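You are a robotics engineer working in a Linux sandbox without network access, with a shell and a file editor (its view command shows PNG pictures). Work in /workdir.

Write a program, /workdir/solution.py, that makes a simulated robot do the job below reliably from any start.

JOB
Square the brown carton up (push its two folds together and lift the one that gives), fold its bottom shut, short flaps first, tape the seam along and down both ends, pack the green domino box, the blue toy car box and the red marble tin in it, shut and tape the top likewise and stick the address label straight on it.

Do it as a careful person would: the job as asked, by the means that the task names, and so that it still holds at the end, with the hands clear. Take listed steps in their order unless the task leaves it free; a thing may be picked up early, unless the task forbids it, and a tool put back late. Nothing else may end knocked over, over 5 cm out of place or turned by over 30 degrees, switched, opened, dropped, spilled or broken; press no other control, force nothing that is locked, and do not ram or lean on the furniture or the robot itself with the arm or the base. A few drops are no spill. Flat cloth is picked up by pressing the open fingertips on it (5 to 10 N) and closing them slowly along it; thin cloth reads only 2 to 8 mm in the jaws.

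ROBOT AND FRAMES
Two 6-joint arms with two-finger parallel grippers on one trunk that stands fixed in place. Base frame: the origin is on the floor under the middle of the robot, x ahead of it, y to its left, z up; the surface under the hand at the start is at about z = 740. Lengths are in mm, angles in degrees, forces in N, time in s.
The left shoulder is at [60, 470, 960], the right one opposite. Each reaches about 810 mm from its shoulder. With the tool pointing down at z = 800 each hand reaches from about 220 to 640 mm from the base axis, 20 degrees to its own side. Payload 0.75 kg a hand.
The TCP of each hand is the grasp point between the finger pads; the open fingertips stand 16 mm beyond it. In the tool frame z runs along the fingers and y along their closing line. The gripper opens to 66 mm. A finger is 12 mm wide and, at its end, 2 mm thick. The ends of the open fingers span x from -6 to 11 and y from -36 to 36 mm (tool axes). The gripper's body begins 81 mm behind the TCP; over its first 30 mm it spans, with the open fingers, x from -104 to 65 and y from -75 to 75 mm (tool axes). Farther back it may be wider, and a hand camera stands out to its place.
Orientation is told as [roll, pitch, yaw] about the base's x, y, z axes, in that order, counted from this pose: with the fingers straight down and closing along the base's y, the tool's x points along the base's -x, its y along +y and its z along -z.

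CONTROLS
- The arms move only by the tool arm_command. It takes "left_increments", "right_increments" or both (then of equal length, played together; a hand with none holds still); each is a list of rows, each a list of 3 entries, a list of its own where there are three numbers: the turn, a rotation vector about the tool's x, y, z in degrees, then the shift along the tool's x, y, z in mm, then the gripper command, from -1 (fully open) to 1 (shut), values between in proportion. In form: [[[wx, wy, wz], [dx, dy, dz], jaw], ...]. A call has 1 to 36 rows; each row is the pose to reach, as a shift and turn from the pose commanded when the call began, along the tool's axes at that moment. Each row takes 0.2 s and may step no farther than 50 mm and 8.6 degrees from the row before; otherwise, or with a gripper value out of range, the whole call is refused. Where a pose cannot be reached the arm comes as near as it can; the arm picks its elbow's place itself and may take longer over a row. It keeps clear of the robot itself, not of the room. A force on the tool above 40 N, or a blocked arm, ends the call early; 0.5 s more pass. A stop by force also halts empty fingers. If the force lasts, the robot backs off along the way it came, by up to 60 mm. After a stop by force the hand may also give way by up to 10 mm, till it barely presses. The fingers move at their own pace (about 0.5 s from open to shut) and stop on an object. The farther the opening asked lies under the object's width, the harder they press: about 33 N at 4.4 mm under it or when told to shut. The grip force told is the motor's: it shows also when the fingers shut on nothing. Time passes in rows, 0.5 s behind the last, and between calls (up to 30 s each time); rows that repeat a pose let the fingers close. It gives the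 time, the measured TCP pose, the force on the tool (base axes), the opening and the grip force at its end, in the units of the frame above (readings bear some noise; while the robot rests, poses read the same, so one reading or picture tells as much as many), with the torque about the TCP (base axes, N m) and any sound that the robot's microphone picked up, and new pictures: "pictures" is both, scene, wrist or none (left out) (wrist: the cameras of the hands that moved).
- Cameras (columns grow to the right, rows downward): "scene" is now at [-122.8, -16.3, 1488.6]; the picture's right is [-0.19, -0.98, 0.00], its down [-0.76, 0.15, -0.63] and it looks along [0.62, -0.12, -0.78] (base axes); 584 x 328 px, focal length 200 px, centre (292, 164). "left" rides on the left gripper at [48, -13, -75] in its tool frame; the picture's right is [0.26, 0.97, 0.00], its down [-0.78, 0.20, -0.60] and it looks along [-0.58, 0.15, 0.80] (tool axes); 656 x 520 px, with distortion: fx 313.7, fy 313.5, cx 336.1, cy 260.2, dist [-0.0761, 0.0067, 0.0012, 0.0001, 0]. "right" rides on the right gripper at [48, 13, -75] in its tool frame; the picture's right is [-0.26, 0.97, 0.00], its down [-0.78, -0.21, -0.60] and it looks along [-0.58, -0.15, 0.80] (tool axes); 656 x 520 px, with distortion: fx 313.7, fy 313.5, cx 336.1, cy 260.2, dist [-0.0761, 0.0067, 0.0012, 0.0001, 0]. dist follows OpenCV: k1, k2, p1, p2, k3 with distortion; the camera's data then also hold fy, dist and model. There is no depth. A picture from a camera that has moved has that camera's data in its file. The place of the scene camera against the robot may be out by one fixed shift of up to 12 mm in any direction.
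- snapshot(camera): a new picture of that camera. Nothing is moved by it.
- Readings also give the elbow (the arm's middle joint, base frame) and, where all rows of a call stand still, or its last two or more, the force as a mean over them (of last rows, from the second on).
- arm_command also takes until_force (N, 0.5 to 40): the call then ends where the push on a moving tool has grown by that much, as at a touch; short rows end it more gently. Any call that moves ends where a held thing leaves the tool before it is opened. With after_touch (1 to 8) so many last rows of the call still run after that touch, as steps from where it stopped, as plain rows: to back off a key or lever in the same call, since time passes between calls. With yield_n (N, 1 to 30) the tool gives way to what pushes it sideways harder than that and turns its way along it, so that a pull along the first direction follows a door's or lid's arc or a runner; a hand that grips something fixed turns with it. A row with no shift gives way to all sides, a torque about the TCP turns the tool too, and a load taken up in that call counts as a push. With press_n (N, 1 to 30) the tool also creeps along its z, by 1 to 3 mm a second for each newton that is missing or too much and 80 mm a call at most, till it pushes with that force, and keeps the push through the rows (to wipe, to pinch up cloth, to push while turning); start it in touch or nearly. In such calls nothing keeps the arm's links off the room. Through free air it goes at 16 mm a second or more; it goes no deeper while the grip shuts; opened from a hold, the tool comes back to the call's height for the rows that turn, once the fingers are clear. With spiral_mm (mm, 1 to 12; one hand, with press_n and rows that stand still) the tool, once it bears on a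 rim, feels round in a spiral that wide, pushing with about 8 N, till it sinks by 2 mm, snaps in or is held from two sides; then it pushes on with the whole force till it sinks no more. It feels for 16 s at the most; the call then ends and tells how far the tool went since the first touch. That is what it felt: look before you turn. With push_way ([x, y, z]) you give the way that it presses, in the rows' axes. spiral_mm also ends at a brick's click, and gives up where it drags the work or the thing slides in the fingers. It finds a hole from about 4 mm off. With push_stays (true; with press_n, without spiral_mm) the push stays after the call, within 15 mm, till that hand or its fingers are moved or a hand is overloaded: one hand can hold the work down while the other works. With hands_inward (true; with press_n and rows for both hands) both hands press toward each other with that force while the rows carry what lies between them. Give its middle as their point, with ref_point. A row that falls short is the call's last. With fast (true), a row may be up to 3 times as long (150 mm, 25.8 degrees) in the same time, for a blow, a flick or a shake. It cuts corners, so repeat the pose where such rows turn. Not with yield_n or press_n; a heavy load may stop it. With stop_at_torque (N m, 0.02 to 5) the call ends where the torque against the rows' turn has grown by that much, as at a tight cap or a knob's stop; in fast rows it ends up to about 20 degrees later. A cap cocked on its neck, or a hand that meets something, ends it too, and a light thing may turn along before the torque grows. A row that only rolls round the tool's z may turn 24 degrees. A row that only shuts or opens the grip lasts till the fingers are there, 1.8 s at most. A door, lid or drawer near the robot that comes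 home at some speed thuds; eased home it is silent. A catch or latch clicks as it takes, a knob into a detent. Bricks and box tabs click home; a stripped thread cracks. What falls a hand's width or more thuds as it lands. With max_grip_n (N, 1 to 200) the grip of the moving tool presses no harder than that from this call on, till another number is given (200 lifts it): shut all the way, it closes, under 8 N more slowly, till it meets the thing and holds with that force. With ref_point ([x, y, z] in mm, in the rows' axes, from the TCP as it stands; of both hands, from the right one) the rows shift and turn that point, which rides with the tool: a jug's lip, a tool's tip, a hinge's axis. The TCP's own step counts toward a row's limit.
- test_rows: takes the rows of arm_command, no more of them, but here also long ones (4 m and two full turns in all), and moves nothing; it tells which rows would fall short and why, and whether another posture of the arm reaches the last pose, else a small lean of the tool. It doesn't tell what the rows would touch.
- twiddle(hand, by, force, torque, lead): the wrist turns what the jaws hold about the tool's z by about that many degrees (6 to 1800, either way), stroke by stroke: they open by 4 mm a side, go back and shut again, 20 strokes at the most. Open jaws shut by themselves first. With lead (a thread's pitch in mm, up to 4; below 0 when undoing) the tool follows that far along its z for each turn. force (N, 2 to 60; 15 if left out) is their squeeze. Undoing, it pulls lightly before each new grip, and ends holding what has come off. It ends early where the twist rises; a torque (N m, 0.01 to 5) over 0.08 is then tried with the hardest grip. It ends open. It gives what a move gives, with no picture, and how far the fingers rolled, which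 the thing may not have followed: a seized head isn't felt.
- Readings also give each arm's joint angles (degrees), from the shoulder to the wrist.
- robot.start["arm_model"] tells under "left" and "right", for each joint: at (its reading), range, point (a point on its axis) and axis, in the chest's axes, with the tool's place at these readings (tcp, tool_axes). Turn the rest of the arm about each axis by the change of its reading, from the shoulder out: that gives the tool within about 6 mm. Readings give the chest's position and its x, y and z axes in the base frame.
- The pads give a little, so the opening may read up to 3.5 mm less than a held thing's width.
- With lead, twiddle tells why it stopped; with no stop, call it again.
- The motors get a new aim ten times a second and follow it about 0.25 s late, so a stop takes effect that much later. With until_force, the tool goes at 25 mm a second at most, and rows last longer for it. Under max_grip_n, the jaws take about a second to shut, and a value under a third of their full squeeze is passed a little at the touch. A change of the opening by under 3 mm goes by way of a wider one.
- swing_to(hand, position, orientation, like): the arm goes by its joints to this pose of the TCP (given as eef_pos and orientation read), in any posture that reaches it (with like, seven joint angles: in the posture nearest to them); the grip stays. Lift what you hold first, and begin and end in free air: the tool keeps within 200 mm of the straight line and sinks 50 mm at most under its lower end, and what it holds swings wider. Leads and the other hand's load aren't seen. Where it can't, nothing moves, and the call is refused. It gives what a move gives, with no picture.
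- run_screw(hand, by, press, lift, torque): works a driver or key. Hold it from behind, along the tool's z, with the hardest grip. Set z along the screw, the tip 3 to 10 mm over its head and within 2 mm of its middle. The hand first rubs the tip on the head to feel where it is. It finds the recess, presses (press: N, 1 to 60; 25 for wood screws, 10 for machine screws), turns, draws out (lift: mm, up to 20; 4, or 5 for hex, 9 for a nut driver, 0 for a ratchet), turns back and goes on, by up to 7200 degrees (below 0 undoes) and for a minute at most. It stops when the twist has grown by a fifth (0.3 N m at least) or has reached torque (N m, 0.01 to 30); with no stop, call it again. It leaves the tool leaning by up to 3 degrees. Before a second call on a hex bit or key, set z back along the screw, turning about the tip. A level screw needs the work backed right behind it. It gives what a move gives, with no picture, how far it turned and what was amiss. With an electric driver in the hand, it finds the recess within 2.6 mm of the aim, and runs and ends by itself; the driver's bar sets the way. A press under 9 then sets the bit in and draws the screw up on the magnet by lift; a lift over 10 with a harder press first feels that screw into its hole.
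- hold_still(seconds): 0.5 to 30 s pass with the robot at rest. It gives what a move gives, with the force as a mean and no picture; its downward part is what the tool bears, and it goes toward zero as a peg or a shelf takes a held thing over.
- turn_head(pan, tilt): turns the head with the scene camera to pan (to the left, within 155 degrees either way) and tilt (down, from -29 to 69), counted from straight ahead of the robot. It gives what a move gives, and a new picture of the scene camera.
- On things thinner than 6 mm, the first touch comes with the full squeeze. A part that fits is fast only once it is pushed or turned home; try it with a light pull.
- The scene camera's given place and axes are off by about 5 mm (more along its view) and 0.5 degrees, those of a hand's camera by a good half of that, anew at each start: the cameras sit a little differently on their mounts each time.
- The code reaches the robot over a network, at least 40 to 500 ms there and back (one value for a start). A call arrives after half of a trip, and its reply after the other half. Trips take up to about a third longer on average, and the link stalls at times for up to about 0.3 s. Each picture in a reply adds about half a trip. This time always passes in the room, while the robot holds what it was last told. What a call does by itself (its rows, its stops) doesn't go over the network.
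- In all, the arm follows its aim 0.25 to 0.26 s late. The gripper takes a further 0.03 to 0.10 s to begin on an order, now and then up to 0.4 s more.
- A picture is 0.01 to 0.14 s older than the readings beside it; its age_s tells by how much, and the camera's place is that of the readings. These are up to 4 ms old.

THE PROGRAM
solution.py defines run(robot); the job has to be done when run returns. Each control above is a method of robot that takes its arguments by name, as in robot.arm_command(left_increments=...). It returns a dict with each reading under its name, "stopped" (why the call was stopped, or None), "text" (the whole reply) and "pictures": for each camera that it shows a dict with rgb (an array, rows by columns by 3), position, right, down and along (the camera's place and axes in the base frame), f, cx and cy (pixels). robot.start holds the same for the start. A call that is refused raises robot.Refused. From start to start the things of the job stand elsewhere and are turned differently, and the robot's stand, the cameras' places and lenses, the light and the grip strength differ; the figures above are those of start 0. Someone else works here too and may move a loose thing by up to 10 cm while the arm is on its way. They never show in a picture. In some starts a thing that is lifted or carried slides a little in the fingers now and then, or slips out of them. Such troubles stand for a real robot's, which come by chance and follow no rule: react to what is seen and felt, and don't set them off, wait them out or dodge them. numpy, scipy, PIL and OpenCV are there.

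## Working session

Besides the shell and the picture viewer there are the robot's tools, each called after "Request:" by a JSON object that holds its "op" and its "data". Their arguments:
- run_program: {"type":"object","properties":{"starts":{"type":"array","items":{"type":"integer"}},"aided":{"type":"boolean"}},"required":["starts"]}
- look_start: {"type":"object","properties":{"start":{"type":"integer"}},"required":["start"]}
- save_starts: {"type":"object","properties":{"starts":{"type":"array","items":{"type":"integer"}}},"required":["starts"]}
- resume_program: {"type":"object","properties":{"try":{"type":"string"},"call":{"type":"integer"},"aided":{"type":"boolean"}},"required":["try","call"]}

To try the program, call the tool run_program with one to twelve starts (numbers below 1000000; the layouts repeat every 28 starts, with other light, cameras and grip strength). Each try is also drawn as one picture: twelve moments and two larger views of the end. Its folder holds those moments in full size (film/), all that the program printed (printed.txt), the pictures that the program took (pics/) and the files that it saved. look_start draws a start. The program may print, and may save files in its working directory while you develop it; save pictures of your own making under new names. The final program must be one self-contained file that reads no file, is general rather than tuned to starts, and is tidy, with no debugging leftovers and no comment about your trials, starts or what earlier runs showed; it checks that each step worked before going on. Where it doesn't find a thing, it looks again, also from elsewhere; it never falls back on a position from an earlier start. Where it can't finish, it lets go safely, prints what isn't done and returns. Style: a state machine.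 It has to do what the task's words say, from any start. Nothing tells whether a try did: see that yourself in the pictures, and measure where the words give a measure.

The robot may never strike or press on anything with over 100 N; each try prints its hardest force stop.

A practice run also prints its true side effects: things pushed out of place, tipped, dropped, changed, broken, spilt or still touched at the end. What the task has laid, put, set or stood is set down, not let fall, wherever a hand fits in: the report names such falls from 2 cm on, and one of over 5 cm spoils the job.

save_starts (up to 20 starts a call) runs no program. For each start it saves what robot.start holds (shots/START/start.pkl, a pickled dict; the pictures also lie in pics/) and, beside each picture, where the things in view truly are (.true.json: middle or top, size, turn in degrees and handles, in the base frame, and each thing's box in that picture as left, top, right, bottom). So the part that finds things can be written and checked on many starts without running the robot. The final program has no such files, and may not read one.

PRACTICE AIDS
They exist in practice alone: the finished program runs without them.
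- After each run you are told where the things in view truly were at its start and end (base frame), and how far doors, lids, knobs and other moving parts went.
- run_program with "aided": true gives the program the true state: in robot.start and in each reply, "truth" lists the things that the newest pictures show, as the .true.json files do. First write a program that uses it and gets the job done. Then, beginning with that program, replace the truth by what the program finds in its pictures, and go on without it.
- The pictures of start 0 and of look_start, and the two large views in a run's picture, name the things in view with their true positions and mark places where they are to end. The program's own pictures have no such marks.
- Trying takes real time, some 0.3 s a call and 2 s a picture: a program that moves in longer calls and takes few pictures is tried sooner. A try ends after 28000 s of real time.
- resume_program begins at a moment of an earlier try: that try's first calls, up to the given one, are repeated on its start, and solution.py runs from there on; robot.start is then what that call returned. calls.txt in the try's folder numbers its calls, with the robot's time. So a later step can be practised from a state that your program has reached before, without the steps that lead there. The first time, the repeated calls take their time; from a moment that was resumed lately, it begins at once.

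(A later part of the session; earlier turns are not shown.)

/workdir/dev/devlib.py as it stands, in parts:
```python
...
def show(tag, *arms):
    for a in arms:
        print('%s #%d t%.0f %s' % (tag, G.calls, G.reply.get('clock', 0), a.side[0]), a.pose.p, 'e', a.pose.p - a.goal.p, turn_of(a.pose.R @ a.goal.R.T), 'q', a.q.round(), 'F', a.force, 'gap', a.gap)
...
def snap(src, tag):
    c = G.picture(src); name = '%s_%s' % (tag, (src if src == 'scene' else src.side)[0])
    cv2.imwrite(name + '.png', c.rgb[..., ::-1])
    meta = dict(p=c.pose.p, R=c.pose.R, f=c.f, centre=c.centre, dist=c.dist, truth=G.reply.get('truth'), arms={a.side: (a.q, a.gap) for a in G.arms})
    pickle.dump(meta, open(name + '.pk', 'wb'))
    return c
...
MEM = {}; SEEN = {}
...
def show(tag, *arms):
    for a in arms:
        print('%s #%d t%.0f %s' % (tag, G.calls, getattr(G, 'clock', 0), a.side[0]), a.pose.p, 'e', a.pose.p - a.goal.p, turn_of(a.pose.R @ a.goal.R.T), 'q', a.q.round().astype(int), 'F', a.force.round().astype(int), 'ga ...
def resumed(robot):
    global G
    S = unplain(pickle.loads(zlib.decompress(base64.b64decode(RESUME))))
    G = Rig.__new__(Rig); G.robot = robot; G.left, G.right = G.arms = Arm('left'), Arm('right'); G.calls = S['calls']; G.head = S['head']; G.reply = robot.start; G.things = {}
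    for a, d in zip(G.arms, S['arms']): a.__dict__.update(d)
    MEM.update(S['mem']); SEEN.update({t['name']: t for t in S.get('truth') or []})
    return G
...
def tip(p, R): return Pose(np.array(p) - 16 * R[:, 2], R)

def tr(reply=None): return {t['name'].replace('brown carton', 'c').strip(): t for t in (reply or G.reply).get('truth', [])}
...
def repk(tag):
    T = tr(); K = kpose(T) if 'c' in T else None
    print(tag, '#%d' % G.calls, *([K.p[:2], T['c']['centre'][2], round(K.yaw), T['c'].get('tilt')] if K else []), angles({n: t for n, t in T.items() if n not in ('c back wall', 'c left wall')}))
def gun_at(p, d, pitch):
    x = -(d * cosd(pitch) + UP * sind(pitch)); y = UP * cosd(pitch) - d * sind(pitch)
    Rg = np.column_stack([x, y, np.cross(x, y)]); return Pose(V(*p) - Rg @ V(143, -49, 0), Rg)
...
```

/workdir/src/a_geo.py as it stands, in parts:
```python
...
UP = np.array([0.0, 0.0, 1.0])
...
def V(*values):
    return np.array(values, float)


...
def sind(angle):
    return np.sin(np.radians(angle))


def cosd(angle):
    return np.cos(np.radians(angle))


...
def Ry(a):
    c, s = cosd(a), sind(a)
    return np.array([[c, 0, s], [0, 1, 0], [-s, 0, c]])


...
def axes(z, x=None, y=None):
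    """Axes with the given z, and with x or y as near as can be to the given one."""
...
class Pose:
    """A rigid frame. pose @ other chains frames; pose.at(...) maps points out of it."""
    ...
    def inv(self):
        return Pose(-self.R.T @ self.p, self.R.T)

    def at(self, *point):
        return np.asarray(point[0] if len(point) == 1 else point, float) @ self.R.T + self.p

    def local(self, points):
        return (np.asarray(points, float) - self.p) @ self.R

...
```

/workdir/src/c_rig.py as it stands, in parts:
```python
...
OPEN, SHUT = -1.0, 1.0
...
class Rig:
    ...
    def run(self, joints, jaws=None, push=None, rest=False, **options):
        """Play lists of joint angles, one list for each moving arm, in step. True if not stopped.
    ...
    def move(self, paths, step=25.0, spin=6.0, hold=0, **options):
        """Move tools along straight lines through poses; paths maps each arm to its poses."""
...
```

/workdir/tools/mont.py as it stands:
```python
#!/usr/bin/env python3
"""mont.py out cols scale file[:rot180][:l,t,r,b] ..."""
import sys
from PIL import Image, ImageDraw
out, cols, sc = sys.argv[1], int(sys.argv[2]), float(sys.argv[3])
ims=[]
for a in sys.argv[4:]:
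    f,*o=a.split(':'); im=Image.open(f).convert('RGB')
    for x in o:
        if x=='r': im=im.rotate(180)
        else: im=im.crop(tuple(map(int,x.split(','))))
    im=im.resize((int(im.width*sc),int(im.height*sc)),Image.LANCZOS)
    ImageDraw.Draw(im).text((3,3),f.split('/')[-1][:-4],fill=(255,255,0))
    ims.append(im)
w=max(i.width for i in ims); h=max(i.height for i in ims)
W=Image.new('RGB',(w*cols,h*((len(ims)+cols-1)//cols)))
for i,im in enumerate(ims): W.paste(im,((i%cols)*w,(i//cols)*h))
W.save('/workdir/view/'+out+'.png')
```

View /workdir/view/a.png

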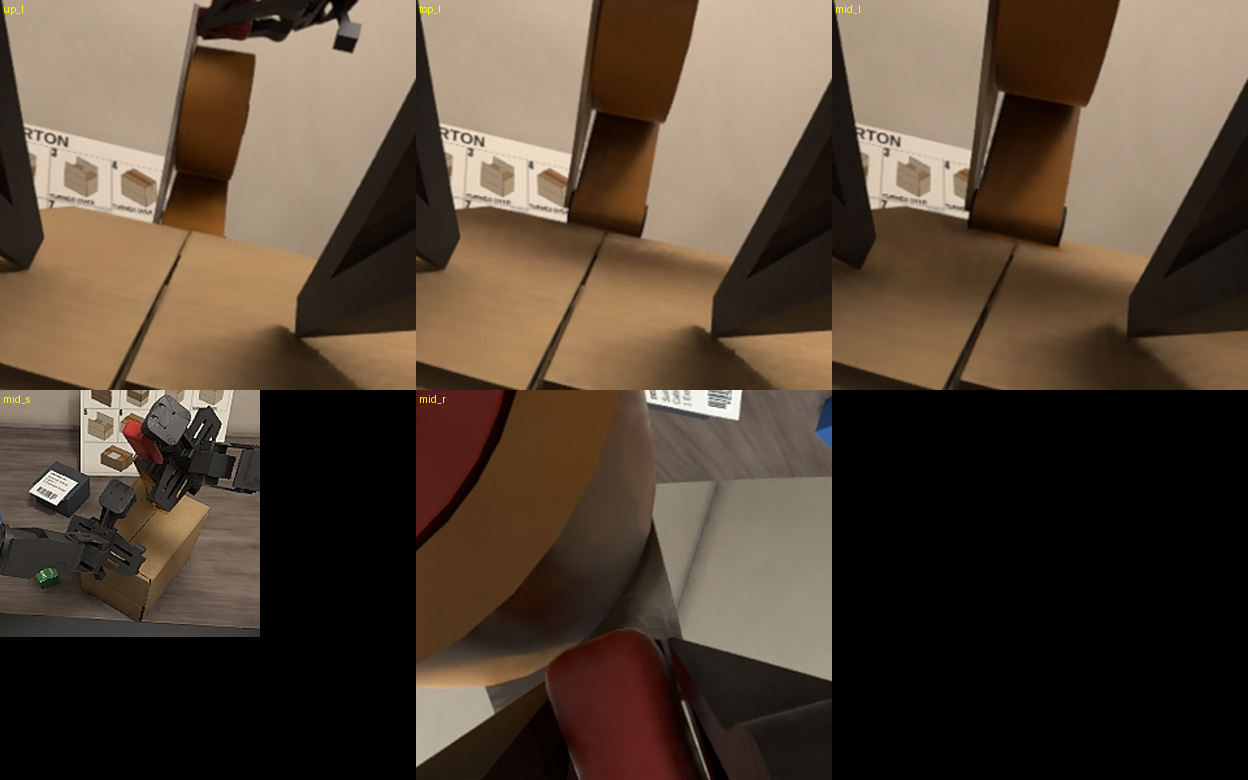

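```bash
cd /workdir && cat > dev/e24.py <<'EOF'
def main(robot):
    g = resumed(robot); L, R = g.arms; H = 187 + 1.75
    K = MEM['K']; u, w = K.R[:, 0], K.R[:, 1]
    tool = lambda uu, z, a: gun_at(K.at(uu, 0, z), -u, a) @ MEM['gun'].inv()
    def st(tag): print(tag, 'K', K.local((R.pose @ MEM['gun']).at(143, -49, 0)), 'F', R.force @ K.R, R.gap, end=' '); repk('')
    E = 123.75; F = 7
    g.run({L: [L.q_goal] * 2}, push={L: 0 * UP}); g.move({L: L.goal + 25 * UP}, jaws={L: [SHUT]}); st('off')
    d = K.R @ V(-cosd(50), sind(50), 0)
    side = lambda z: tip(K.at(-30, 66, H + z), axes(-d * sind(45) - UP * cosd(45), x=d))
    g.move({L: [side(25), side(2)]}); g.run({L: [L.q_goal] * 3}, push={L: -20 * UP}); st('side'); show('side', L); snap(L, 'side')
    for uu, a in ((-20, 58), (-70, 54), (-E + 2, 50)): g.move({R: tool(uu, H + 11, a)}, step=6); st('top')
    for a in (45, 90):
        n = -sind(a) * u + cosd(a) * UP
        g.move({R: tool(-E + 2 - 13 * sind(a), H - 2 + 13 * cosd(a), 50 - a * 0.1)}, step=3, push={R: -F * n}); st('edge %d' % a)
    g.move({R: tool(-E - 11, H - 62, 38)}, step=6); st('down'); snap('scene', 'down'); show('down', R)
    for a in (30, 24, 18):
        g.move({R: tool(-E - 11, H - 62, a)}, spin=2); st('pitch %d' % a); snap('scene', 'p%d' % a)
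EOF
tools/mk e24.py 043 164 && tools/dry
```

```text
043_start7
built 19:46:03

dry {'left': {'slack': 48, 'q5': 16}, 'right': {'slack': 30, 'q5': 25}} calls 182
```

Request:
{"op": "resume_program", "data": {"try": "043_start7", "call": 164, "aided": true}}

```text
start 7: the program ran to its end; ended at 355 s after 18 calls; force stops 0; side effects: carton back bottom is still touched; pc gun is still touched; picture: runs/044_start7/film.png
truly, at the start (base frame, mm): brown carton middle [426.0, -65.0, 742.0], turned -90.0 degrees; green domino box middle [370.0, 183.0, 758.0], turned 28.0 degrees; brown carton inside top [381.0, -65.0, 828.0], turned -90.0 degrees; blue toy car box middle [471.0, 357.0, 760.0], turned -71.0 degrees; red marble tin middle [294.0, -446.0, 766.0], turned -81.0 degrees; address label middle [579.0, 170.0, 815.0], turned -119.0 degrees; brown carton front bottom flap middle [332.0, -65.0, 742.0], turned to 0.0 degrees (shut 90.0, open 0.0); brown carton left bottom flap middle [336.0, -29.0, 749.0], turned to 0.0 degrees (shut 90.0, open 0.0); brown carton back bottom flap middle [332.0, -234.0, 752.0], turned to 0.0 degrees (shut 90.0, open 0.0); brown carton left wall middle [426.0, -30.0, 749.0], turned to 2.0 degrees (shut 90.0, open 0.0); brown carton back wall middle [425.0, -235.0, 752.0], turned to 178.0 degrees (shut 90.0, open 0.0); brown carton front top flap middle [520.0, -65.0, 742.0], turned to 0.0 degrees (shut 90.0, open 0.0); brown carton left top flap middle [516.0, -30.0, 749.0], turned to 0.0 degrees (shut 90.0, open 0.0); brown carton back top flap middle [519.0, -235.0, 752.0], turned to 0.0 degrees (shut 90.0, open 0.0); label feeder middle [607.0, 154.0, 777.0], turned -119.0 degrees; red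 tape gun middle [521.0, -446.0, 769.0], turned -10.0 degrees
truly, at the end (base frame, mm): brown carton middle [320.0, -139.0, 876.0], turned -33.0 degrees; green domino box middle [370.0, 183.0, 758.0], turned 28.0 degrees; brown carton inside top [367.0, -66.0, 921.0], turned -33.0 degrees; blue toy car box middle [471.0, 357.0, 760.0], turned -71.0 degrees; red marble tin middle [294.0, -446.0, 766.0], turned -81.0 degrees; address label middle [579.0, 170.0, 815.0], turned -119.0 degrees; brown carton back bottom flap middle [387.0, -27.0, 927.0], turned to 90.3 degrees (shut 90.0, open 0.0); red tape gun middle [172.0, 80.0, 982.0], turned -32.0 degrees; brown carton back wall middle [411.0, 9.0, 876.0], turned to 88.5 degrees (shut 90.0, open 0.0); brown carton left bottom flap middle [300.0, -21.0, 922.0], turned to 91.1 degrees (shut 90.0, open 0.0); brown carton front bottom flap middle [344.0, -103.0, 927.0], turned to 90.2 degrees (shut 90.0, open 0.0); brown carton left wall middle [263.0, 1.0, 876.0], turned to 91.5 degrees (shut 90.0, open 0.0); brown carton back top flap middle [410.0, 8.0, 783.0], turned to 1.0 degrees (shut 90.0, open 0.0); brown carton left top flap middle [263.0, 1.0, 786.0], turned to 0.0 degrees (shut 90.0, open 0.0); brown carton front top flap middle [320.0, -139.0, 783.0], turned to 0.6 degrees (shut 90.0, open 0.0); label feeder middle [607.0, 154.0, 777.0], turned -119.0 degrees
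truly, parts that move: brown carton front bottom flap turns from 90 (shut) to 0 (open) degrees: 0 at the start, 0 to 90.3 on the way, 90.2 at the end; brown carton left bottom flap turns from 90 (shut) to 0 (open) degrees: 0 at the start, 0 to 91.1 on the way, 91.1 at the end; brown carton back bottom flap turns from 90 (shut) to 0 (open) degrees: 0 at the start, 0 to 90.3 on the way, 90.3 at the end; brown carton left wall turns from 90 (shut) to 0 (open) degrees: 2 at the start, 2 to 91.5 on the way, 91.5 at the end; brown carton back wall turns from 90 (shut) to 0 (open) degrees: 178 at the start, 88.5 to 178 on the way, 88.5 at the end; brown carton front top flap turns from 90 (shut) to 0 (open) degrees: 0 at the start, 0 to 1.4 on the way, 0.6 at the end; brown carton left top flap turns from 90 (shut) to 0 (open) degrees: 0 at the start, 0 to 0 on the way, 0 at the end; brown carton back top flap turns from 90 (shut) to 0 (open) degrees: 0 at the start, 0 to 1 on the way, 1 at the end
```

```bash
cd /workdir && tools/last 190; python3 tools/mont.py a 3 1.6 L/down_s.png:150,40,420,250 L/p24_s.png:150,40,420,250 L/p18_s.png:150,40,420,250
```

```text
19:47:34
/workdir/runs/044_start7
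off K [ 36.6  -3.4 195.3] F [ 0.8 -3.8  1.7] 23.1  #166 [367.2 -67.2] 876.0 -33 90 bb=90 fb=90 ft=1 lb=91 rb=91 rw=92
side K [ 36.3  -3.2 195.7] F [ 1.3 -2.4  2.6] 23.1  #168 [367.2 -67.2] 876.0 -33 90 bb=90 fb=90 ft=1 lb=91 rb=91 rw=92
side #168 t330 l [378.7  15.2 946.2] e [2.1 0.5 4.1] [-0.8 -0.1  0.7] q [ 46  21  95  49  34 -70] F [ 3 -4 27] gap 0.0
  #170 heard: rip
top K [-11.4  -4.  193.8] F [ 2.3 -5.8  1. ] 23.1  #170 [367.2 -67.2] 876.0 -33 90 bb=90 bt=1 fb=90 ft=1
  #171 heard: rip, rip
top K [-62.3  -2.9 193.1] F [ 4.4 -4.8  0.9] 23.1  #171 [367.2 -67.2] 876.0 -33 90 bb=90 bt=1 fb=90 ft=1
  #172 heard: rip
top K [-115.7   -4.2  192.3] F [ 4.8 -5.2  0.5] 23.1  #172 [367.2 -67.2] 876.0 -33 90 bb=90 bt=1 fb=90 ft=1
edge 45 K [-118.1   -2.4  190.8] F [ 4.9 -6.  -0.9] 23.1  #173 [367.2 -66.2] 876.0 -33 90 bb=90 bt=1 fb=90 ft=1
edge 90 K [-118.6    1.1  190. ] F [ 3.7 -2.7 -1. ] 23.1  #174 [367.2 -66.2] 876.0 -33 90 bb=90 bt=1 fb=90 ft=1
  #175 heard: rip
down K [-109.8    8.3  161.7] F [-2.3  1.4 13.3] 26.4  #175 [367.2 -66.2] 876.0 -33 90 bb=90 bt=1 fb=90 ft=1
down #176 t348 r [ 170.7   79.2 1017.6] e [ 9.8  0.1 18. ] [-4.4 -6.2  1.7] q [ 97  25  92 -87  61  49] F [-1  2 13] gap 26.4
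pitch 30 K [-107.6    7.7  159. ] F [ 5.6 -3.8 10.4] 26.4  #177 [367.2 -66.2] 876.0 -33 90 bb=90 bt=1 fb=90 ft=1 lb=91
pitch 24 K [-111.5    5.6  157. ] F [ 6.1 -3.   9.2] 26.4  #179 [367.2 -66.2] 876.0 -33 90 bb=90 bt=1 fb=90 ft=1 lb=91
pitch 18 K [-113.4    4.3  155.8] F [ 6.3 -4.2  9.8] 26.4  #181 [367.2 -66.2] 876.0 -33 90 bb=90 bt=1 fb=90 ft=1 lb=91
```

View /workdir/view/a.png

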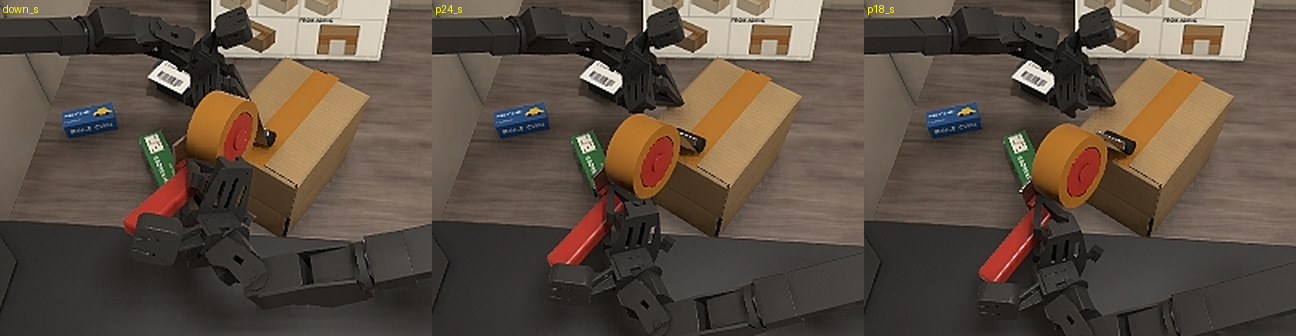

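```bash
cd /workdir && cat > dev/e25.py <<'EOF'
def main(robot):
    g = resumed(robot); L, R = g.arms; H = 187 + 1.75
    K = MEM['K']; u, w = K.R[:, 0], K.R[:, 1]
    tool = lambda uu, z, a: gun_at(K.at(uu, 0, z), -u, a) @ MEM['gun'].inv()
    def st(tag):
        t = tr().get('red tape gun'); Gp = R.pose @ MEM['gun']
        print(tag, '#%d' % g.calls, 'K', K.local(Gp.at(143, -49, 0)), 'F', R.force @ K.R, R.gap, *([Gp.local(t['centre']), Gp.local(t['handles'][0])] if t else []))
    E = 123.75; F = 4; snap('scene', 'a'); st('start')
    g.move({R: tool(-E - 26, H + 8, 50)}, step=4, push={R: 0 * UP}); st('beyond')
    g.move({R: tool(-E - 22, H - 14, 46)}, step=4); st('below'); snap('scene', 'b'); st('below')
    g.move({R: tool(-E - 13, H - 14, 46)}, step=4, push={R: F * u}); st('press')
    g.move({R: tool(-E - 13, H - 64, 42)}, step=5); st('down'); snap('scene', 'down'); st('down')
    for a in (34, 26, 18, 10):
        g.move({R: tool(-E - 13, H - 64, a)}, spin=2); st('pitch %d' % a); snap('scene', 'p%d' % a)
    g.move({R: tool(-E - 45, H - 64, 20)}, step=5, push={R: 0 * UP}); st('away'); snap('scene', 'away')
EOF
tools/mk e25.py 044 172 && tools/dry
```

```text
044_start7
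built 19:48:16

dry {'right': {'slack': 23, 'q5': 53}} calls 189
```

Request:
{"op": "resume_program", "data": {"try": "044_start7", "call": 172, "aided": true}}

```text
start 7: the program ran to its end; ended at 363 s after 17 calls; force stops 0; side effects: carton back bottom is still touched; pc gun is still touched; picture: runs/045_start7/film.png
truly, at the start (base frame, mm): brown carton middle [426.0, -65.0, 742.0], turned -90.0 degrees; green domino box middle [370.0, 183.0, 758.0], turned 28.0 degrees; brown carton inside top [381.0, -65.0, 828.0], turned -90.0 degrees; blue toy car box middle [471.0, 357.0, 760.0], turned -71.0 degrees; red marble tin middle [294.0, -446.0, 766.0], turned -81.0 degrees; address label middle [579.0, 170.0, 815.0], turned -119.0 degrees; brown carton front bottom flap middle [332.0, -65.0, 742.0], turned to 0.0 degrees (shut 90.0, open 0.0); brown carton left bottom flap middle [336.0, -29.0, 749.0], turned to 0.0 degrees (shut 90.0, open 0.0); brown carton back bottom flap middle [332.0, -234.0, 752.0], turned to 0.0 degrees (shut 90.0, open 0.0); brown carton left wall middle [426.0, -30.0, 749.0], turned to 2.0 degrees (shut 90.0, open 0.0); brown carton back wall middle [425.0, -235.0, 752.0], turned to 178.0 degrees (shut 90.0, open 0.0); brown carton front top flap middle [520.0, -65.0, 742.0], turned to 0.0 degrees (shut 90.0, open 0.0); brown carton left top flap middle [516.0, -30.0, 749.0], turned to 0.0 degrees (shut 90.0, open 0.0); brown carton back top flap middle [519.0, -235.0, 752.0], turned to 0.0 degrees (shut 90.0, open 0.0); label feeder middle [607.0, 154.0, 777.0], turned -119.0 degrees; red tape gun middle [521.0, -446.0, 769.0], turned -10.0 degrees
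truly, at the end (base frame, mm): brown carton middle [320.0, -139.0, 876.0], turned -33.0 degrees; green domino box middle [370.0, 183.0, 758.0], turned 28.0 degrees; brown carton inside top [367.0, -67.0, 921.0], turned -33.0 degrees; blue toy car box middle [471.0, 357.0, 760.0], turned -71.0 degrees; red marble tin middle [294.0, -446.0, 766.0], turned -81.0 degrees; address label middle [579.0, 170.0, 815.0], turned -119.0 degrees; brown carton back bottom flap middle [387.0, -27.0, 927.0], turned to 90.3 degrees (shut 90.0, open 0.0); red tape gun middle [134.0, 90.0, 946.0], turned -31.0 degrees; brown carton back wall middle [411.0, 9.0, 876.0], turned to 88.5 degrees (shut 90.0, open 0.0); brown carton left bottom flap middle [300.0, -22.0, 923.0], turned to 90.8 degrees (shut 90.0, open 0.0); brown carton front bottom flap middle [344.0, -103.0, 927.0], turned to 90.1 degrees (shut 90.0, open 0.0); brown carton left wall middle [263.0, 1.0, 876.0], turned to 91.5 degrees (shut 90.0, open 0.0); brown carton right wall middle [468.0, -131.0, 876.0], turned to 91.5 degrees (shut 90.0, open 0.0); brown carton left top flap middle [263.0, 1.0, 786.0], turned to 0.0 degrees (shut 90.0, open 0.0); brown carton front top flap middle [320.0, -139.0, 783.0], turned to 0.7 degrees (shut 90.0, open 0.0); label feeder middle [607.0, 154.0, 777.0], turned -119.0 degrees
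truly, parts that move: brown carton front bottom flap turns from 90 (shut) to 0 (open) degrees: 0 at the start, 0 to 90.3 on the way, 90.1 at the end; brown carton left bottom flap turns from 90 (shut) to 0 (open) degrees: 0 at the start, 0 to 90.8 on the way, 90.8 at the end; brown carton back bottom flap turns from 90 (shut) to 0 (open) degrees: 0 at the start, 0 to 90.3 on the way, 90.3 at the end; brown carton left wall turns from 90 (shut) to 0 (open) degrees: 2 at the start, 2 to 91.5 on the way, 91.5 at the end; brown carton back wall turns from 90 (shut) to 0 (open) degrees: 178 at the start, 88.5 to 178 on the way, 88.5 at the end; brown carton front top flap turns from 90 (shut) to 0 (open) degrees: 0 at the start, 0 to 1.4 on the way, 0.7 at the end; brown carton left top flap turns from 90 (shut) to 0 (open) degrees: 0 at the start, 0 to 0 on the way, 0 at the end; brown carton back top flap turns from 90 (shut) to 0 (open) degrees: 0 at the start, 0 to 0 on the way, 0 at the end
```

```bash
cd /workdir && tools/last 190; c=190,70,390,230; python3 tools/mont.py a 3 2.1 L/b_s.png:$c L/down_s.png:$c L/p26_s.png:$c L/p18_s.png:$c L/p10_s.png:$c L/away_s.png:$c
```

```text
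19:50:06
/workdir/runs/045_start7
start #173 K [-115.7   -4.2  192.3] F [ 4.8 -5.2  0.5] 23.1 [ 3.   3.1 -5.9] [-87.2 -27.   -3.8]
  #174 heard: rip
beyond #174 K [-153.5   -4.   186.9] F [ 4.1 -5.6 -5.3] 21.8 [ 6.2 -1.  -6.9] [-86.8 -18.4  -1.2]
below #175 K [-148.6   -3.4  165.4] F [-0.7  0.  -1.1] 22.1 [ 6.1 -0.6 -6.4] [-87.  -19.   -1.3]
below #176 K [-148.6   -3.4  165.4] F [-0.7  0.  -1.1] 22.1 [ 6.1 -0.6 -6.4] [-87.  -19.   -1.3]
press #177 K [-141.2   -2.   164.1] F [-8.5  7.4 -4.5] 22.1 [ 6.4 -1.8 -5.9] [-86.9 -19.7  -0.7]
down #178 K [-140.6   -3.1  114.5] F [-4.   0.4 -1.7] 22.1 [ 5.7 -0.9 -6.8] [-87.1 -18.9  -1.1]
down #179 K [-140.6   -3.1  114.5] F [-4.   0.4 -1.7] 22.1 [ 5.7 -0.9 -6.8] [-87.1 -18.9  -1.1]
pitch 34 #180 K [-141.4   -3.   111.1] F [ 1.3 -5.6 -3.4] 22.1 [ 6.4 -0.4 -6.4] [-87.8 -18.6  -1.2]
pitch 26 #182 K [-141.1   -3.4  109.9] F [ 1.5 -5.4 -2.9] 22.2 [ 4.9 -1.1 -6.5] [-87.6 -18.5  -1.7]
pitch 18 #184 K [-141.3   -2.8  109.4] F [ 0.9 -5.4 -2.9] 22.2 [ 5.7 -1.4 -6.1] [-87.6 -18.1  -2.1]
pitch 10 #186 K [-141.7   -2.3  109.8] F [ 0.9 -5.2 -1.6] 22.0 [ 5.7 -1.5 -6.2] [-88.3 -18.2  -2.2]
away #188 K [-169.7   -2.4  114. ] F [ 0.5 -0.  -7.6] 22.0 [ 6.3 -1.6 -5.9] [-87.5 -18.3  -3. ]
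```

View /workdir/view/a.png

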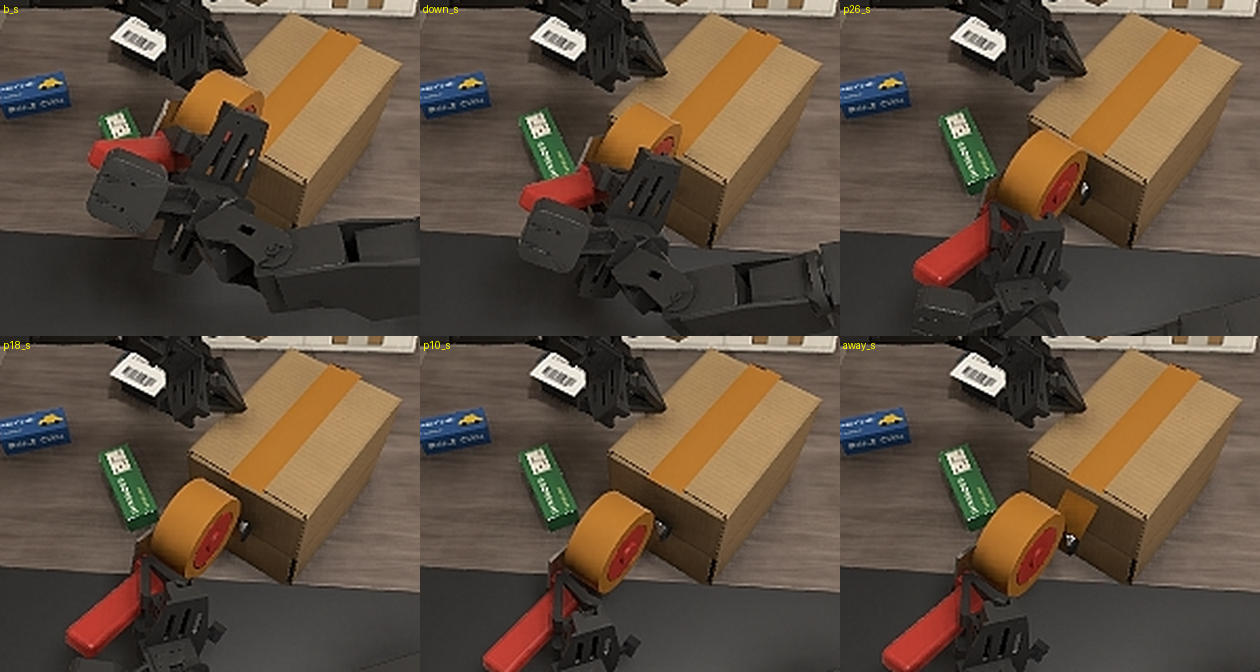

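```bash
cd /workdir && cat > dev/e26.py <<'EOF'
def main(robot):
    g = resumed(robot); L, R = g.arms; H = 187 + 1.75; E = 123.75
    K = MEM['K']; u, w = K.R[:, 0], K.R[:, 1]
    MEM['gun'] = MEM['gun'] @ Pose((6, -1.4, -5), Ry(2))
    tool = lambda uu, z, a, ww=0: gun_at(K.at(uu, ww, z), -u, a) @ MEM['gun'].inv()
    def st(tag):
        Gp = R.pose @ MEM['gun']; print(tag, '#%d' % g.calls, 'K', K.local(Gp.at(143, -49, 0)), 'F', R.force @ K.R, R.gap)
    for a, ww, F in ((30, 50, 5), (15, 0, 5), (0, -50, 5)):
        g.move({R: tool(-E - 35, H - 12, a, ww)}); g.move({R: tool(-E - 11, H - 12, a, ww)}, step=5); g.run({R: [R.q_goal] * 2}, push={R: F * u}); st('on %d' % a)
        g.move({R: tool(-E - 11, H - 80, a, ww)}, step=5); st('  down'); g.move({R: tool(-E - 50, H - 80, a, ww)}, push={R: 0 * u}, step=8)
    g.move({R: tool(-E - 70, H + 50, 20, -40)}); snap('scene', 'a')
    for a, u0 in ((5, -40), (20, 40)):
        g.move({R: tool(u0, H + 40, a, -55)}); g.move({R: tool(u0, H + 11, a, -55)}, step=5); g.run({R: [R.q_goal] * 2}, push={R: -4 * UP}); st('top %d' % a)
        g.move({R: tool(u0 - 70, H + 11, a, -55)}, step=5); st('  along'); g.move({R: tool(u0 - 70, H + 50, a, -55)}, push={R: 0 * u}, step=8)
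    g.move({R: tool(-150, H + 70, 30, -150)}); snap('scene', 'b')
EOF
tools/mk e26.py 045 189 && tools/dry
```

```text
045_start7
built 19:51:04
   !! right call 202 stand 0 low 804
   !! right call 203 stand 0 low 804
   !! right call 204 stand 0 low 829
dry {'right': {'slack': 13, 'q5': 61}} calls 218
```

```bash
cd /workdir && ls && ls src dev tools && wc -l src/* dev/devlib.py && cat dev/e26.py
```

```text
L
__pycache__
dev
pics
runs
shots
solution.py
src
start0
tools
view
dev:
devlib.py
e1.py
e10.py
e11.py
e12.py
e13.py
e14.py
e15.py
e16.py
e17.py
e18.py
e19.py
e2.py
e20.py
e21.py
e22.py
e23.py
e24.py
e25.py
e26.py
e3.py
e4.py
e5.py
e6.py
e7.py
e8.py
e9.py
kin.py
lib0.py

src:
a_geo.py
b_route.py
c_rig.py
d_cam.py

tools:
b2.py
ba.py
base.py
dry
errs.py
lag1.py
lag2.py
lag3.py
lag4.py
last
lay.py
mk
mont.py
study.py
t.py
t2.py
t3.py
t4.py
t5.py
  191 src/a_geo.py
   92 src/b_route.py
  250 src/c_rig.py
   40 src/d_cam.py
  125 dev/devlib.py
  698 total
def main(robot):
    g = resumed(robot); L, R = g.arms; H = 187 + 1.75; E = 123.75
    K = MEM['K']; u, w = K.R[:, 0], K.R[:, 1]
    MEM['gun'] = MEM['gun'] @ Pose((6, -1.4, -5), Ry(2))
    tool = lambda uu, z, a, ww=0: gun_at(K.at(uu, ww, z), -u, a) @ MEM['gun'].inv()
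    def st(tag):
        Gp = R.pose @ MEM['gun']; print(tag, '#%d' % g.calls, 'K', K.local(Gp.at(143, -49, 0)), 'F', R.force @ K.R, R.gap)
    for a, ww, F in ((30, 50, 5), (15, 0, 5), (0, -50, 5)):
        g.move({R: tool(-E - 35, H - 12, a, ww)}); g.move({R: tool(-E - 11, H - 12, a, ww)}, step=5); g.run({R: [R.q_goal] * 2}, push={R: F * u}); st('on %d' % a)
        g.move({R: tool(-E - 11, H - 80, a, ww)}, step=5); st('  down'); g.move({R: tool(-E - 50, H - 80, a, ww)}, push={R: 0 * u}, step=8)
    g.move({R: tool(-E - 70, H + 50, 20, -40)}); snap('scene', 'a')
    for a, u0 in ((5, -40), (20, 40)):
        g.move({R: tool(u0, H + 40, a, -55)}); g.move({R: tool(u0, H + 11, a, -55)}, step=5); g.run({R: [R.q_goal] * 2}, push={R: -4 * UP}); st('top %d' % a)
        g.move({R: tool(u0 - 70, H + 11, a, -55)}, step=5); st('  along'); g.move({R: tool(u0 - 70, H + 50, a, -55)}, push={R: 0 * u}, step=8)
    g.move({R: tool(-150, H + 70, 30, -150)}); snap('scene', 'b')
```

```bash
cd /workdir && cat src/a_geo.py src/b_route.py
```

```text
import re
from collections import namedtuple

import numpy as np
import cv2
from scipy import ndimage
from scipy.optimize import least_squares
from scipy.sparse.csgraph import shortest_path
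from scipy.spatial.transform import Rotation

# ---------------------------------------------------------------- geometry

TABLE = 740.0
UP = np.array([0.0, 0.0, 1.0])
TOOL_DOWN = np.diag([-1.0, 1.0, -1.0])


def V(*values):
    return np.array(values, float)


def norm(v):
    return float(np.linalg.norm(v))


def unit(v):
    return np.asarray(v, float) / norm(v)


def wrap(angle, period=360.0):
    return (angle + period / 2) % period - period / 2


def sind(angle):
    return np.sin(np.radians(angle))


def cosd(angle):
    return np.cos(np.radians(angle))


def heading(v):
    return float(np.degrees(np.arctan2(v[1], v[0])))


def Rx(a):
    c, s = cosd(a), sind(a)
    return np.array([[1, 0, 0], [0, c, -s], [0, s, c]])


def Ry(a):
    c, s = cosd(a), sind(a)
    return np.array([[c, 0, s], [0, 1, 0], [-s, 0, c]])


def Rz(a):
    c, s = cosd(a), sind(a)
    return np.array([[c, -s, 0], [s, c, 0], [0, 0, 1]])


def turn(vector):
    """Rotation matrix of a rotation vector in degrees."""
    return cv2.Rodrigues(np.radians(np.asarray(vector, float)))[0]


def turn_of(R):
    """Rotation vector, in degrees, of a rotation matrix."""
    return Rotation.from_matrix(R).as_rotvec(degrees=True)


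def from_rpy(angles):
    return Rz(angles[2]) @ Ry(angles[1]) @ Rx(angles[0]) @ TOOL_DOWN


def to_rpy(R):
    return Rotation.from_matrix(R @ TOOL_DOWN).as_euler("xyz", degrees=True)


def axes(z, x=None, y=None):
    """Axes with the given z, and with x or y as near as can be to the given one."""
    z = unit(z)
    if x is not None:
        y = np.cross(z, x)
    x = unit(np.cross(y, z))
    return np.column_stack([x, np.cross(z, x), z])


class Pose:
    """A rigid frame. pose @ other chains frames; pose.at(...) maps points out of it."""

    def __init__(self, p, R=None):
        self.p = np.array(p, float)
        self.R = np.eye(3) if R is None else np.array(R, float)

    def __matmul__(self, other):
        return Pose(self.p + self.R @ other.p, self.R @ other.R)

    def __add__(self, shift):
        return Pose(self.p + shift, self.R)

    def __sub__(self, shift):
        return Pose(self.p - shift, self.R)

    def inv(self):
        return Pose(-self.R.T @ self.p, self.R.T)

    def at(self, *point):
        return np.asarray(point[0] if len(point) == 1 else point, float) @ self.R.T + self.p

    def local(self, points):
        return (np.asarray(points, float) - self.p) @ self.R

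    def shifted(self, *shift):
        return Pose(self.at(*shift), self.R)

    def turned(self, vector, about):
        R = turn(vector)
        return Pose(about + R @ (self.p - about), R @ self.R)

    def blend(self, other, t):
        return Pose(self.p + t * (other.p - self.p), self.R @ turn(t * turn_of(self.R.T @ other.R)))

    def gap(self, other):
        return norm(self.p - other.p), norm(turn_of(self.R.T @ other.R))

    @property
    def yaw(self):
        return heading(self.R[:, 0])


class Trouble(Exception):
    """A step that did not work out."""


# ---------------------------------------------------------------- arm kinematics

SHOULDER = {"left": V(60, 470, 960), "right": V(60, -470, 960)}
SIDE = {"left": 1.0, "right": -1.0}
UPPER_ARM, ELBOW_KINK, FOREARM, HAND = 305.94, 11.31, 300.0, 199.8
JOINT_LOW = V(-175, -104, 2, -175, -105, -175)
JOINT_HIGH = V(175, 70, 178, 175, 126, 175)


def links(side, q):
    """Elbow, wrist centre and tool pose at the given joint angles."""
    s = -SIDE[side]
    waist = Rz(s * q[0])
    elbow = SHOULDER[side] + UPPER_ARM * (waist @ Ry(q[1] + ELBOW_KINK))[:, 2]
    forearm = waist @ Ry(q[1] + q[2])
    wrist = elbow + FOREARM * forearm[:, 2]
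    R = forearm @ Rz(s * q[3]) @ Ry(q[4]) @ Rz(s * q[5])
    return elbow, wrist, Pose(wrist + HAND * R[:, 2], R)


def forward(side, q):
    return links(side, q)[2]


def levers(side, q):
    """How elbow, wrist and TCP move with each joint, in metres a radian: [joint, point, axis]."""
    def points(angles):
        elbow, wrist, tool = links(side, angles)
        return np.array([elbow, wrist, tool.p])
    return (np.array([points(q + 0.01 * row) for row in np.eye(6)]) - points(q)) / np.radians(10)


def postures(side, pose):
    """The two sets of joint angles that give a tool pose (none if it is too far)."""
    s = -SIDE[side]
    w = pose.p - HAND * pose.R[:, 2] - SHOULDER[side]
    d = norm(w)
    if not 60 < d < UPPER_ARM + FOREARM - 0.3:
        return []
    lean = np.degrees(np.arctan2(np.hypot(w[0], w[1]), w[2]))
    q2 = lean - ELBOW_KINK - np.degrees(np.arccos((UPPER_ARM**2 + d * d - FOREARM**2) / (2 * UPPER_ARM * d)))
    q3 = lean - q2 + np.degrees(np.arccos((FOREARM**2 + d * d - UPPER_ARM**2) / (2 * FOREARM * d)))
    M = (Rz(heading(w)) @ Ry(q2 + q3)).T @ pose.R
    q4, q6 = heading(M[:, 2]), heading([-M[2, 0], M[2, 1]])
    q5 = np.degrees(np.arccos(np.clip(M[2, 2], -1, 1)))
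    return [V(s * heading(w), q2, q3, s * wrap(q4 + flip), sign * q5, s * wrap(q6 + flip))
            for flip, sign in ((0, 1), (180, -1))]


def nearest_posture(side, pose, near):
    options = [near + wrap(q - near) for q in postures(side, pose)]
    return min(options, key=lambda q: norm(q - near)) if options else None


def slack(q):
    """Degrees left to the nearest joint limit; a nearly straight elbow counts as one."""
    return float(min(np.min(q - JOINT_LOW), np.min(JOINT_HIGH - q), q[2] - 22))

# ---------------------------------------------------------------- finding a free way


def lattice(xs, ys, zs):
    return np.array([(x, y, z) for x in xs for y in ys for z in zs], float)


GRIPPER_BODY = np.vstack([lattice((-18, 18), np.linspace(-78, 78, 5), (-75, -112)),
                          lattice((62,), (-34, 0, 34), (-75, -110)),
                          lattice((-115, -86, -58), (-21, 21), (-88, -120, -155)),
                          lattice((-32, 32), (-32, 32), (-150, -200))])


def hand_points(gap):
    """Points on the outside of a hand, in the tool frame. The fingers are wedges."""
    fingers = [lattice((-6 - 0.25 * d, 11 + 0.25 * d), np.array([-1, 1]) * (gap / 2 + 2 + min(0.45 * d, 24)), (16 - d,))
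               for d in (0, 22, 44, 66)]
    return np.vstack(fingers + [GRIPPER_BODY])


class Block:
    """A box to keep clear of, given by two opposite corners in a frame."""

    def __init__(self, frame, low, high):
        self.frame, self.low, self.high = frame, V(*low), V(*high)

    def distance(self, points):
        local = self.frame.local(points)
        beyond = np.maximum(self.low - local, local - self.high)
        return np.linalg.norm(np.maximum(beyond, 0), axis=-1) + np.minimum(beyond.max(-1), 0)


ORIGIN = Pose((0, 0, 0))
FURNITURE = [Block(ORIGIN, (0, -2000, 0), (2000, 2000, TABLE)), Block(ORIGIN, (-500, -800, 0), (213, 800, 833))]


def clearance(arm, q, blocks):
    """The least distance from hand, load and forearm to any of the blocks."""
    elbow, wrist, tool = links(arm.side, q)
    outline = tool.at(np.vstack([hand_points(arm.gap), arm.load]))
    forearm = np.linspace(elbow, wrist, 6)
    return min(min(b.distance(outline).min(), b.distance(forearm).min() - 40) for b in blocks)


def blocks_of(arm):
    """An arm where it stands, as blocks for the other one to avoid."""
    elbow, wrist, tool = links(arm.side, arm.q_goal)
    blocks = [Block(tool, (-25, -60, -80), (30, 60, 16)), Block(tool, (-115, -80, -215), (62, 80, -75)),
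              Block(Pose(elbow, axes(wrist - elbow, x=UP)), (-40, -40, -40), (40, 40, FOREARM + 40))]
    return blocks + ([Block(tool, arm.load.min(0), arm.load.max(0))] if len(arm.load) else [])


def joint_length(a, b):
    return norm((a - b) * V(1, 1, 0.8, 0.4, 0.5, 0.25))


def find_route(arm, target, blocks, margin=28.0):
    """Joint angles to pass, the target last, that keep the arm clear of the blocks."""
    nodes = [arm.q_goal, target]
    ends = [(forward(arm.side, q), clearance(arm, q, blocks)) for q in nodes]

    def free(q):
        tool = forward(arm.side, q)
        needed = min([margin] + [room - 4 + 0.15 * norm(tool.p - pose.p) for pose, room in ends])
        return slack(q) >= 0 and clearance(arm, q, blocks) >= needed

    def open_between(a, b):
        steps = np.linspace(a, b, int(joint_length(a, b) / 1.5) + 2)
        return all(free(q) for q in np.random.default_rng(0).permutation(steps))

    random = np.random.default_rng(0)
    shut = set()
    for _ in range(8):
        while True:
            cost = np.array([[0 if (i, j) in shut else joint_length(a, b) + 10 for j, b in enumerate(nodes)]
                             for i, a in enumerate(nodes)])
            before = shortest_path(cost, indices=0, return_predecessors=True)[1]
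            if before[1] < 0:
                break
            way = [1]
            while way[0]:
                way.insert(0, before[way[0]])
            blocked = next(((i, j) for i, j in zip(way, way[1:]) if not open_between(nodes[i], nodes[j])), None)
            if blocked is None:
                return [nodes[i] for i in way[1:]]
            shut |= {blocked, blocked[::-1]}
        for t in np.repeat((0, 0.5, 1), 5):
            q = nodes[0] + t * (target - nodes[0]) + random.normal(V(-6, -14, 0, 0, 0, 0), V(10, 10, 12, 10, 14, 10))
            if free(q):
                nodes.append(q)
    raise Trouble("there is no free way for the %s arm" % arm.side)
```

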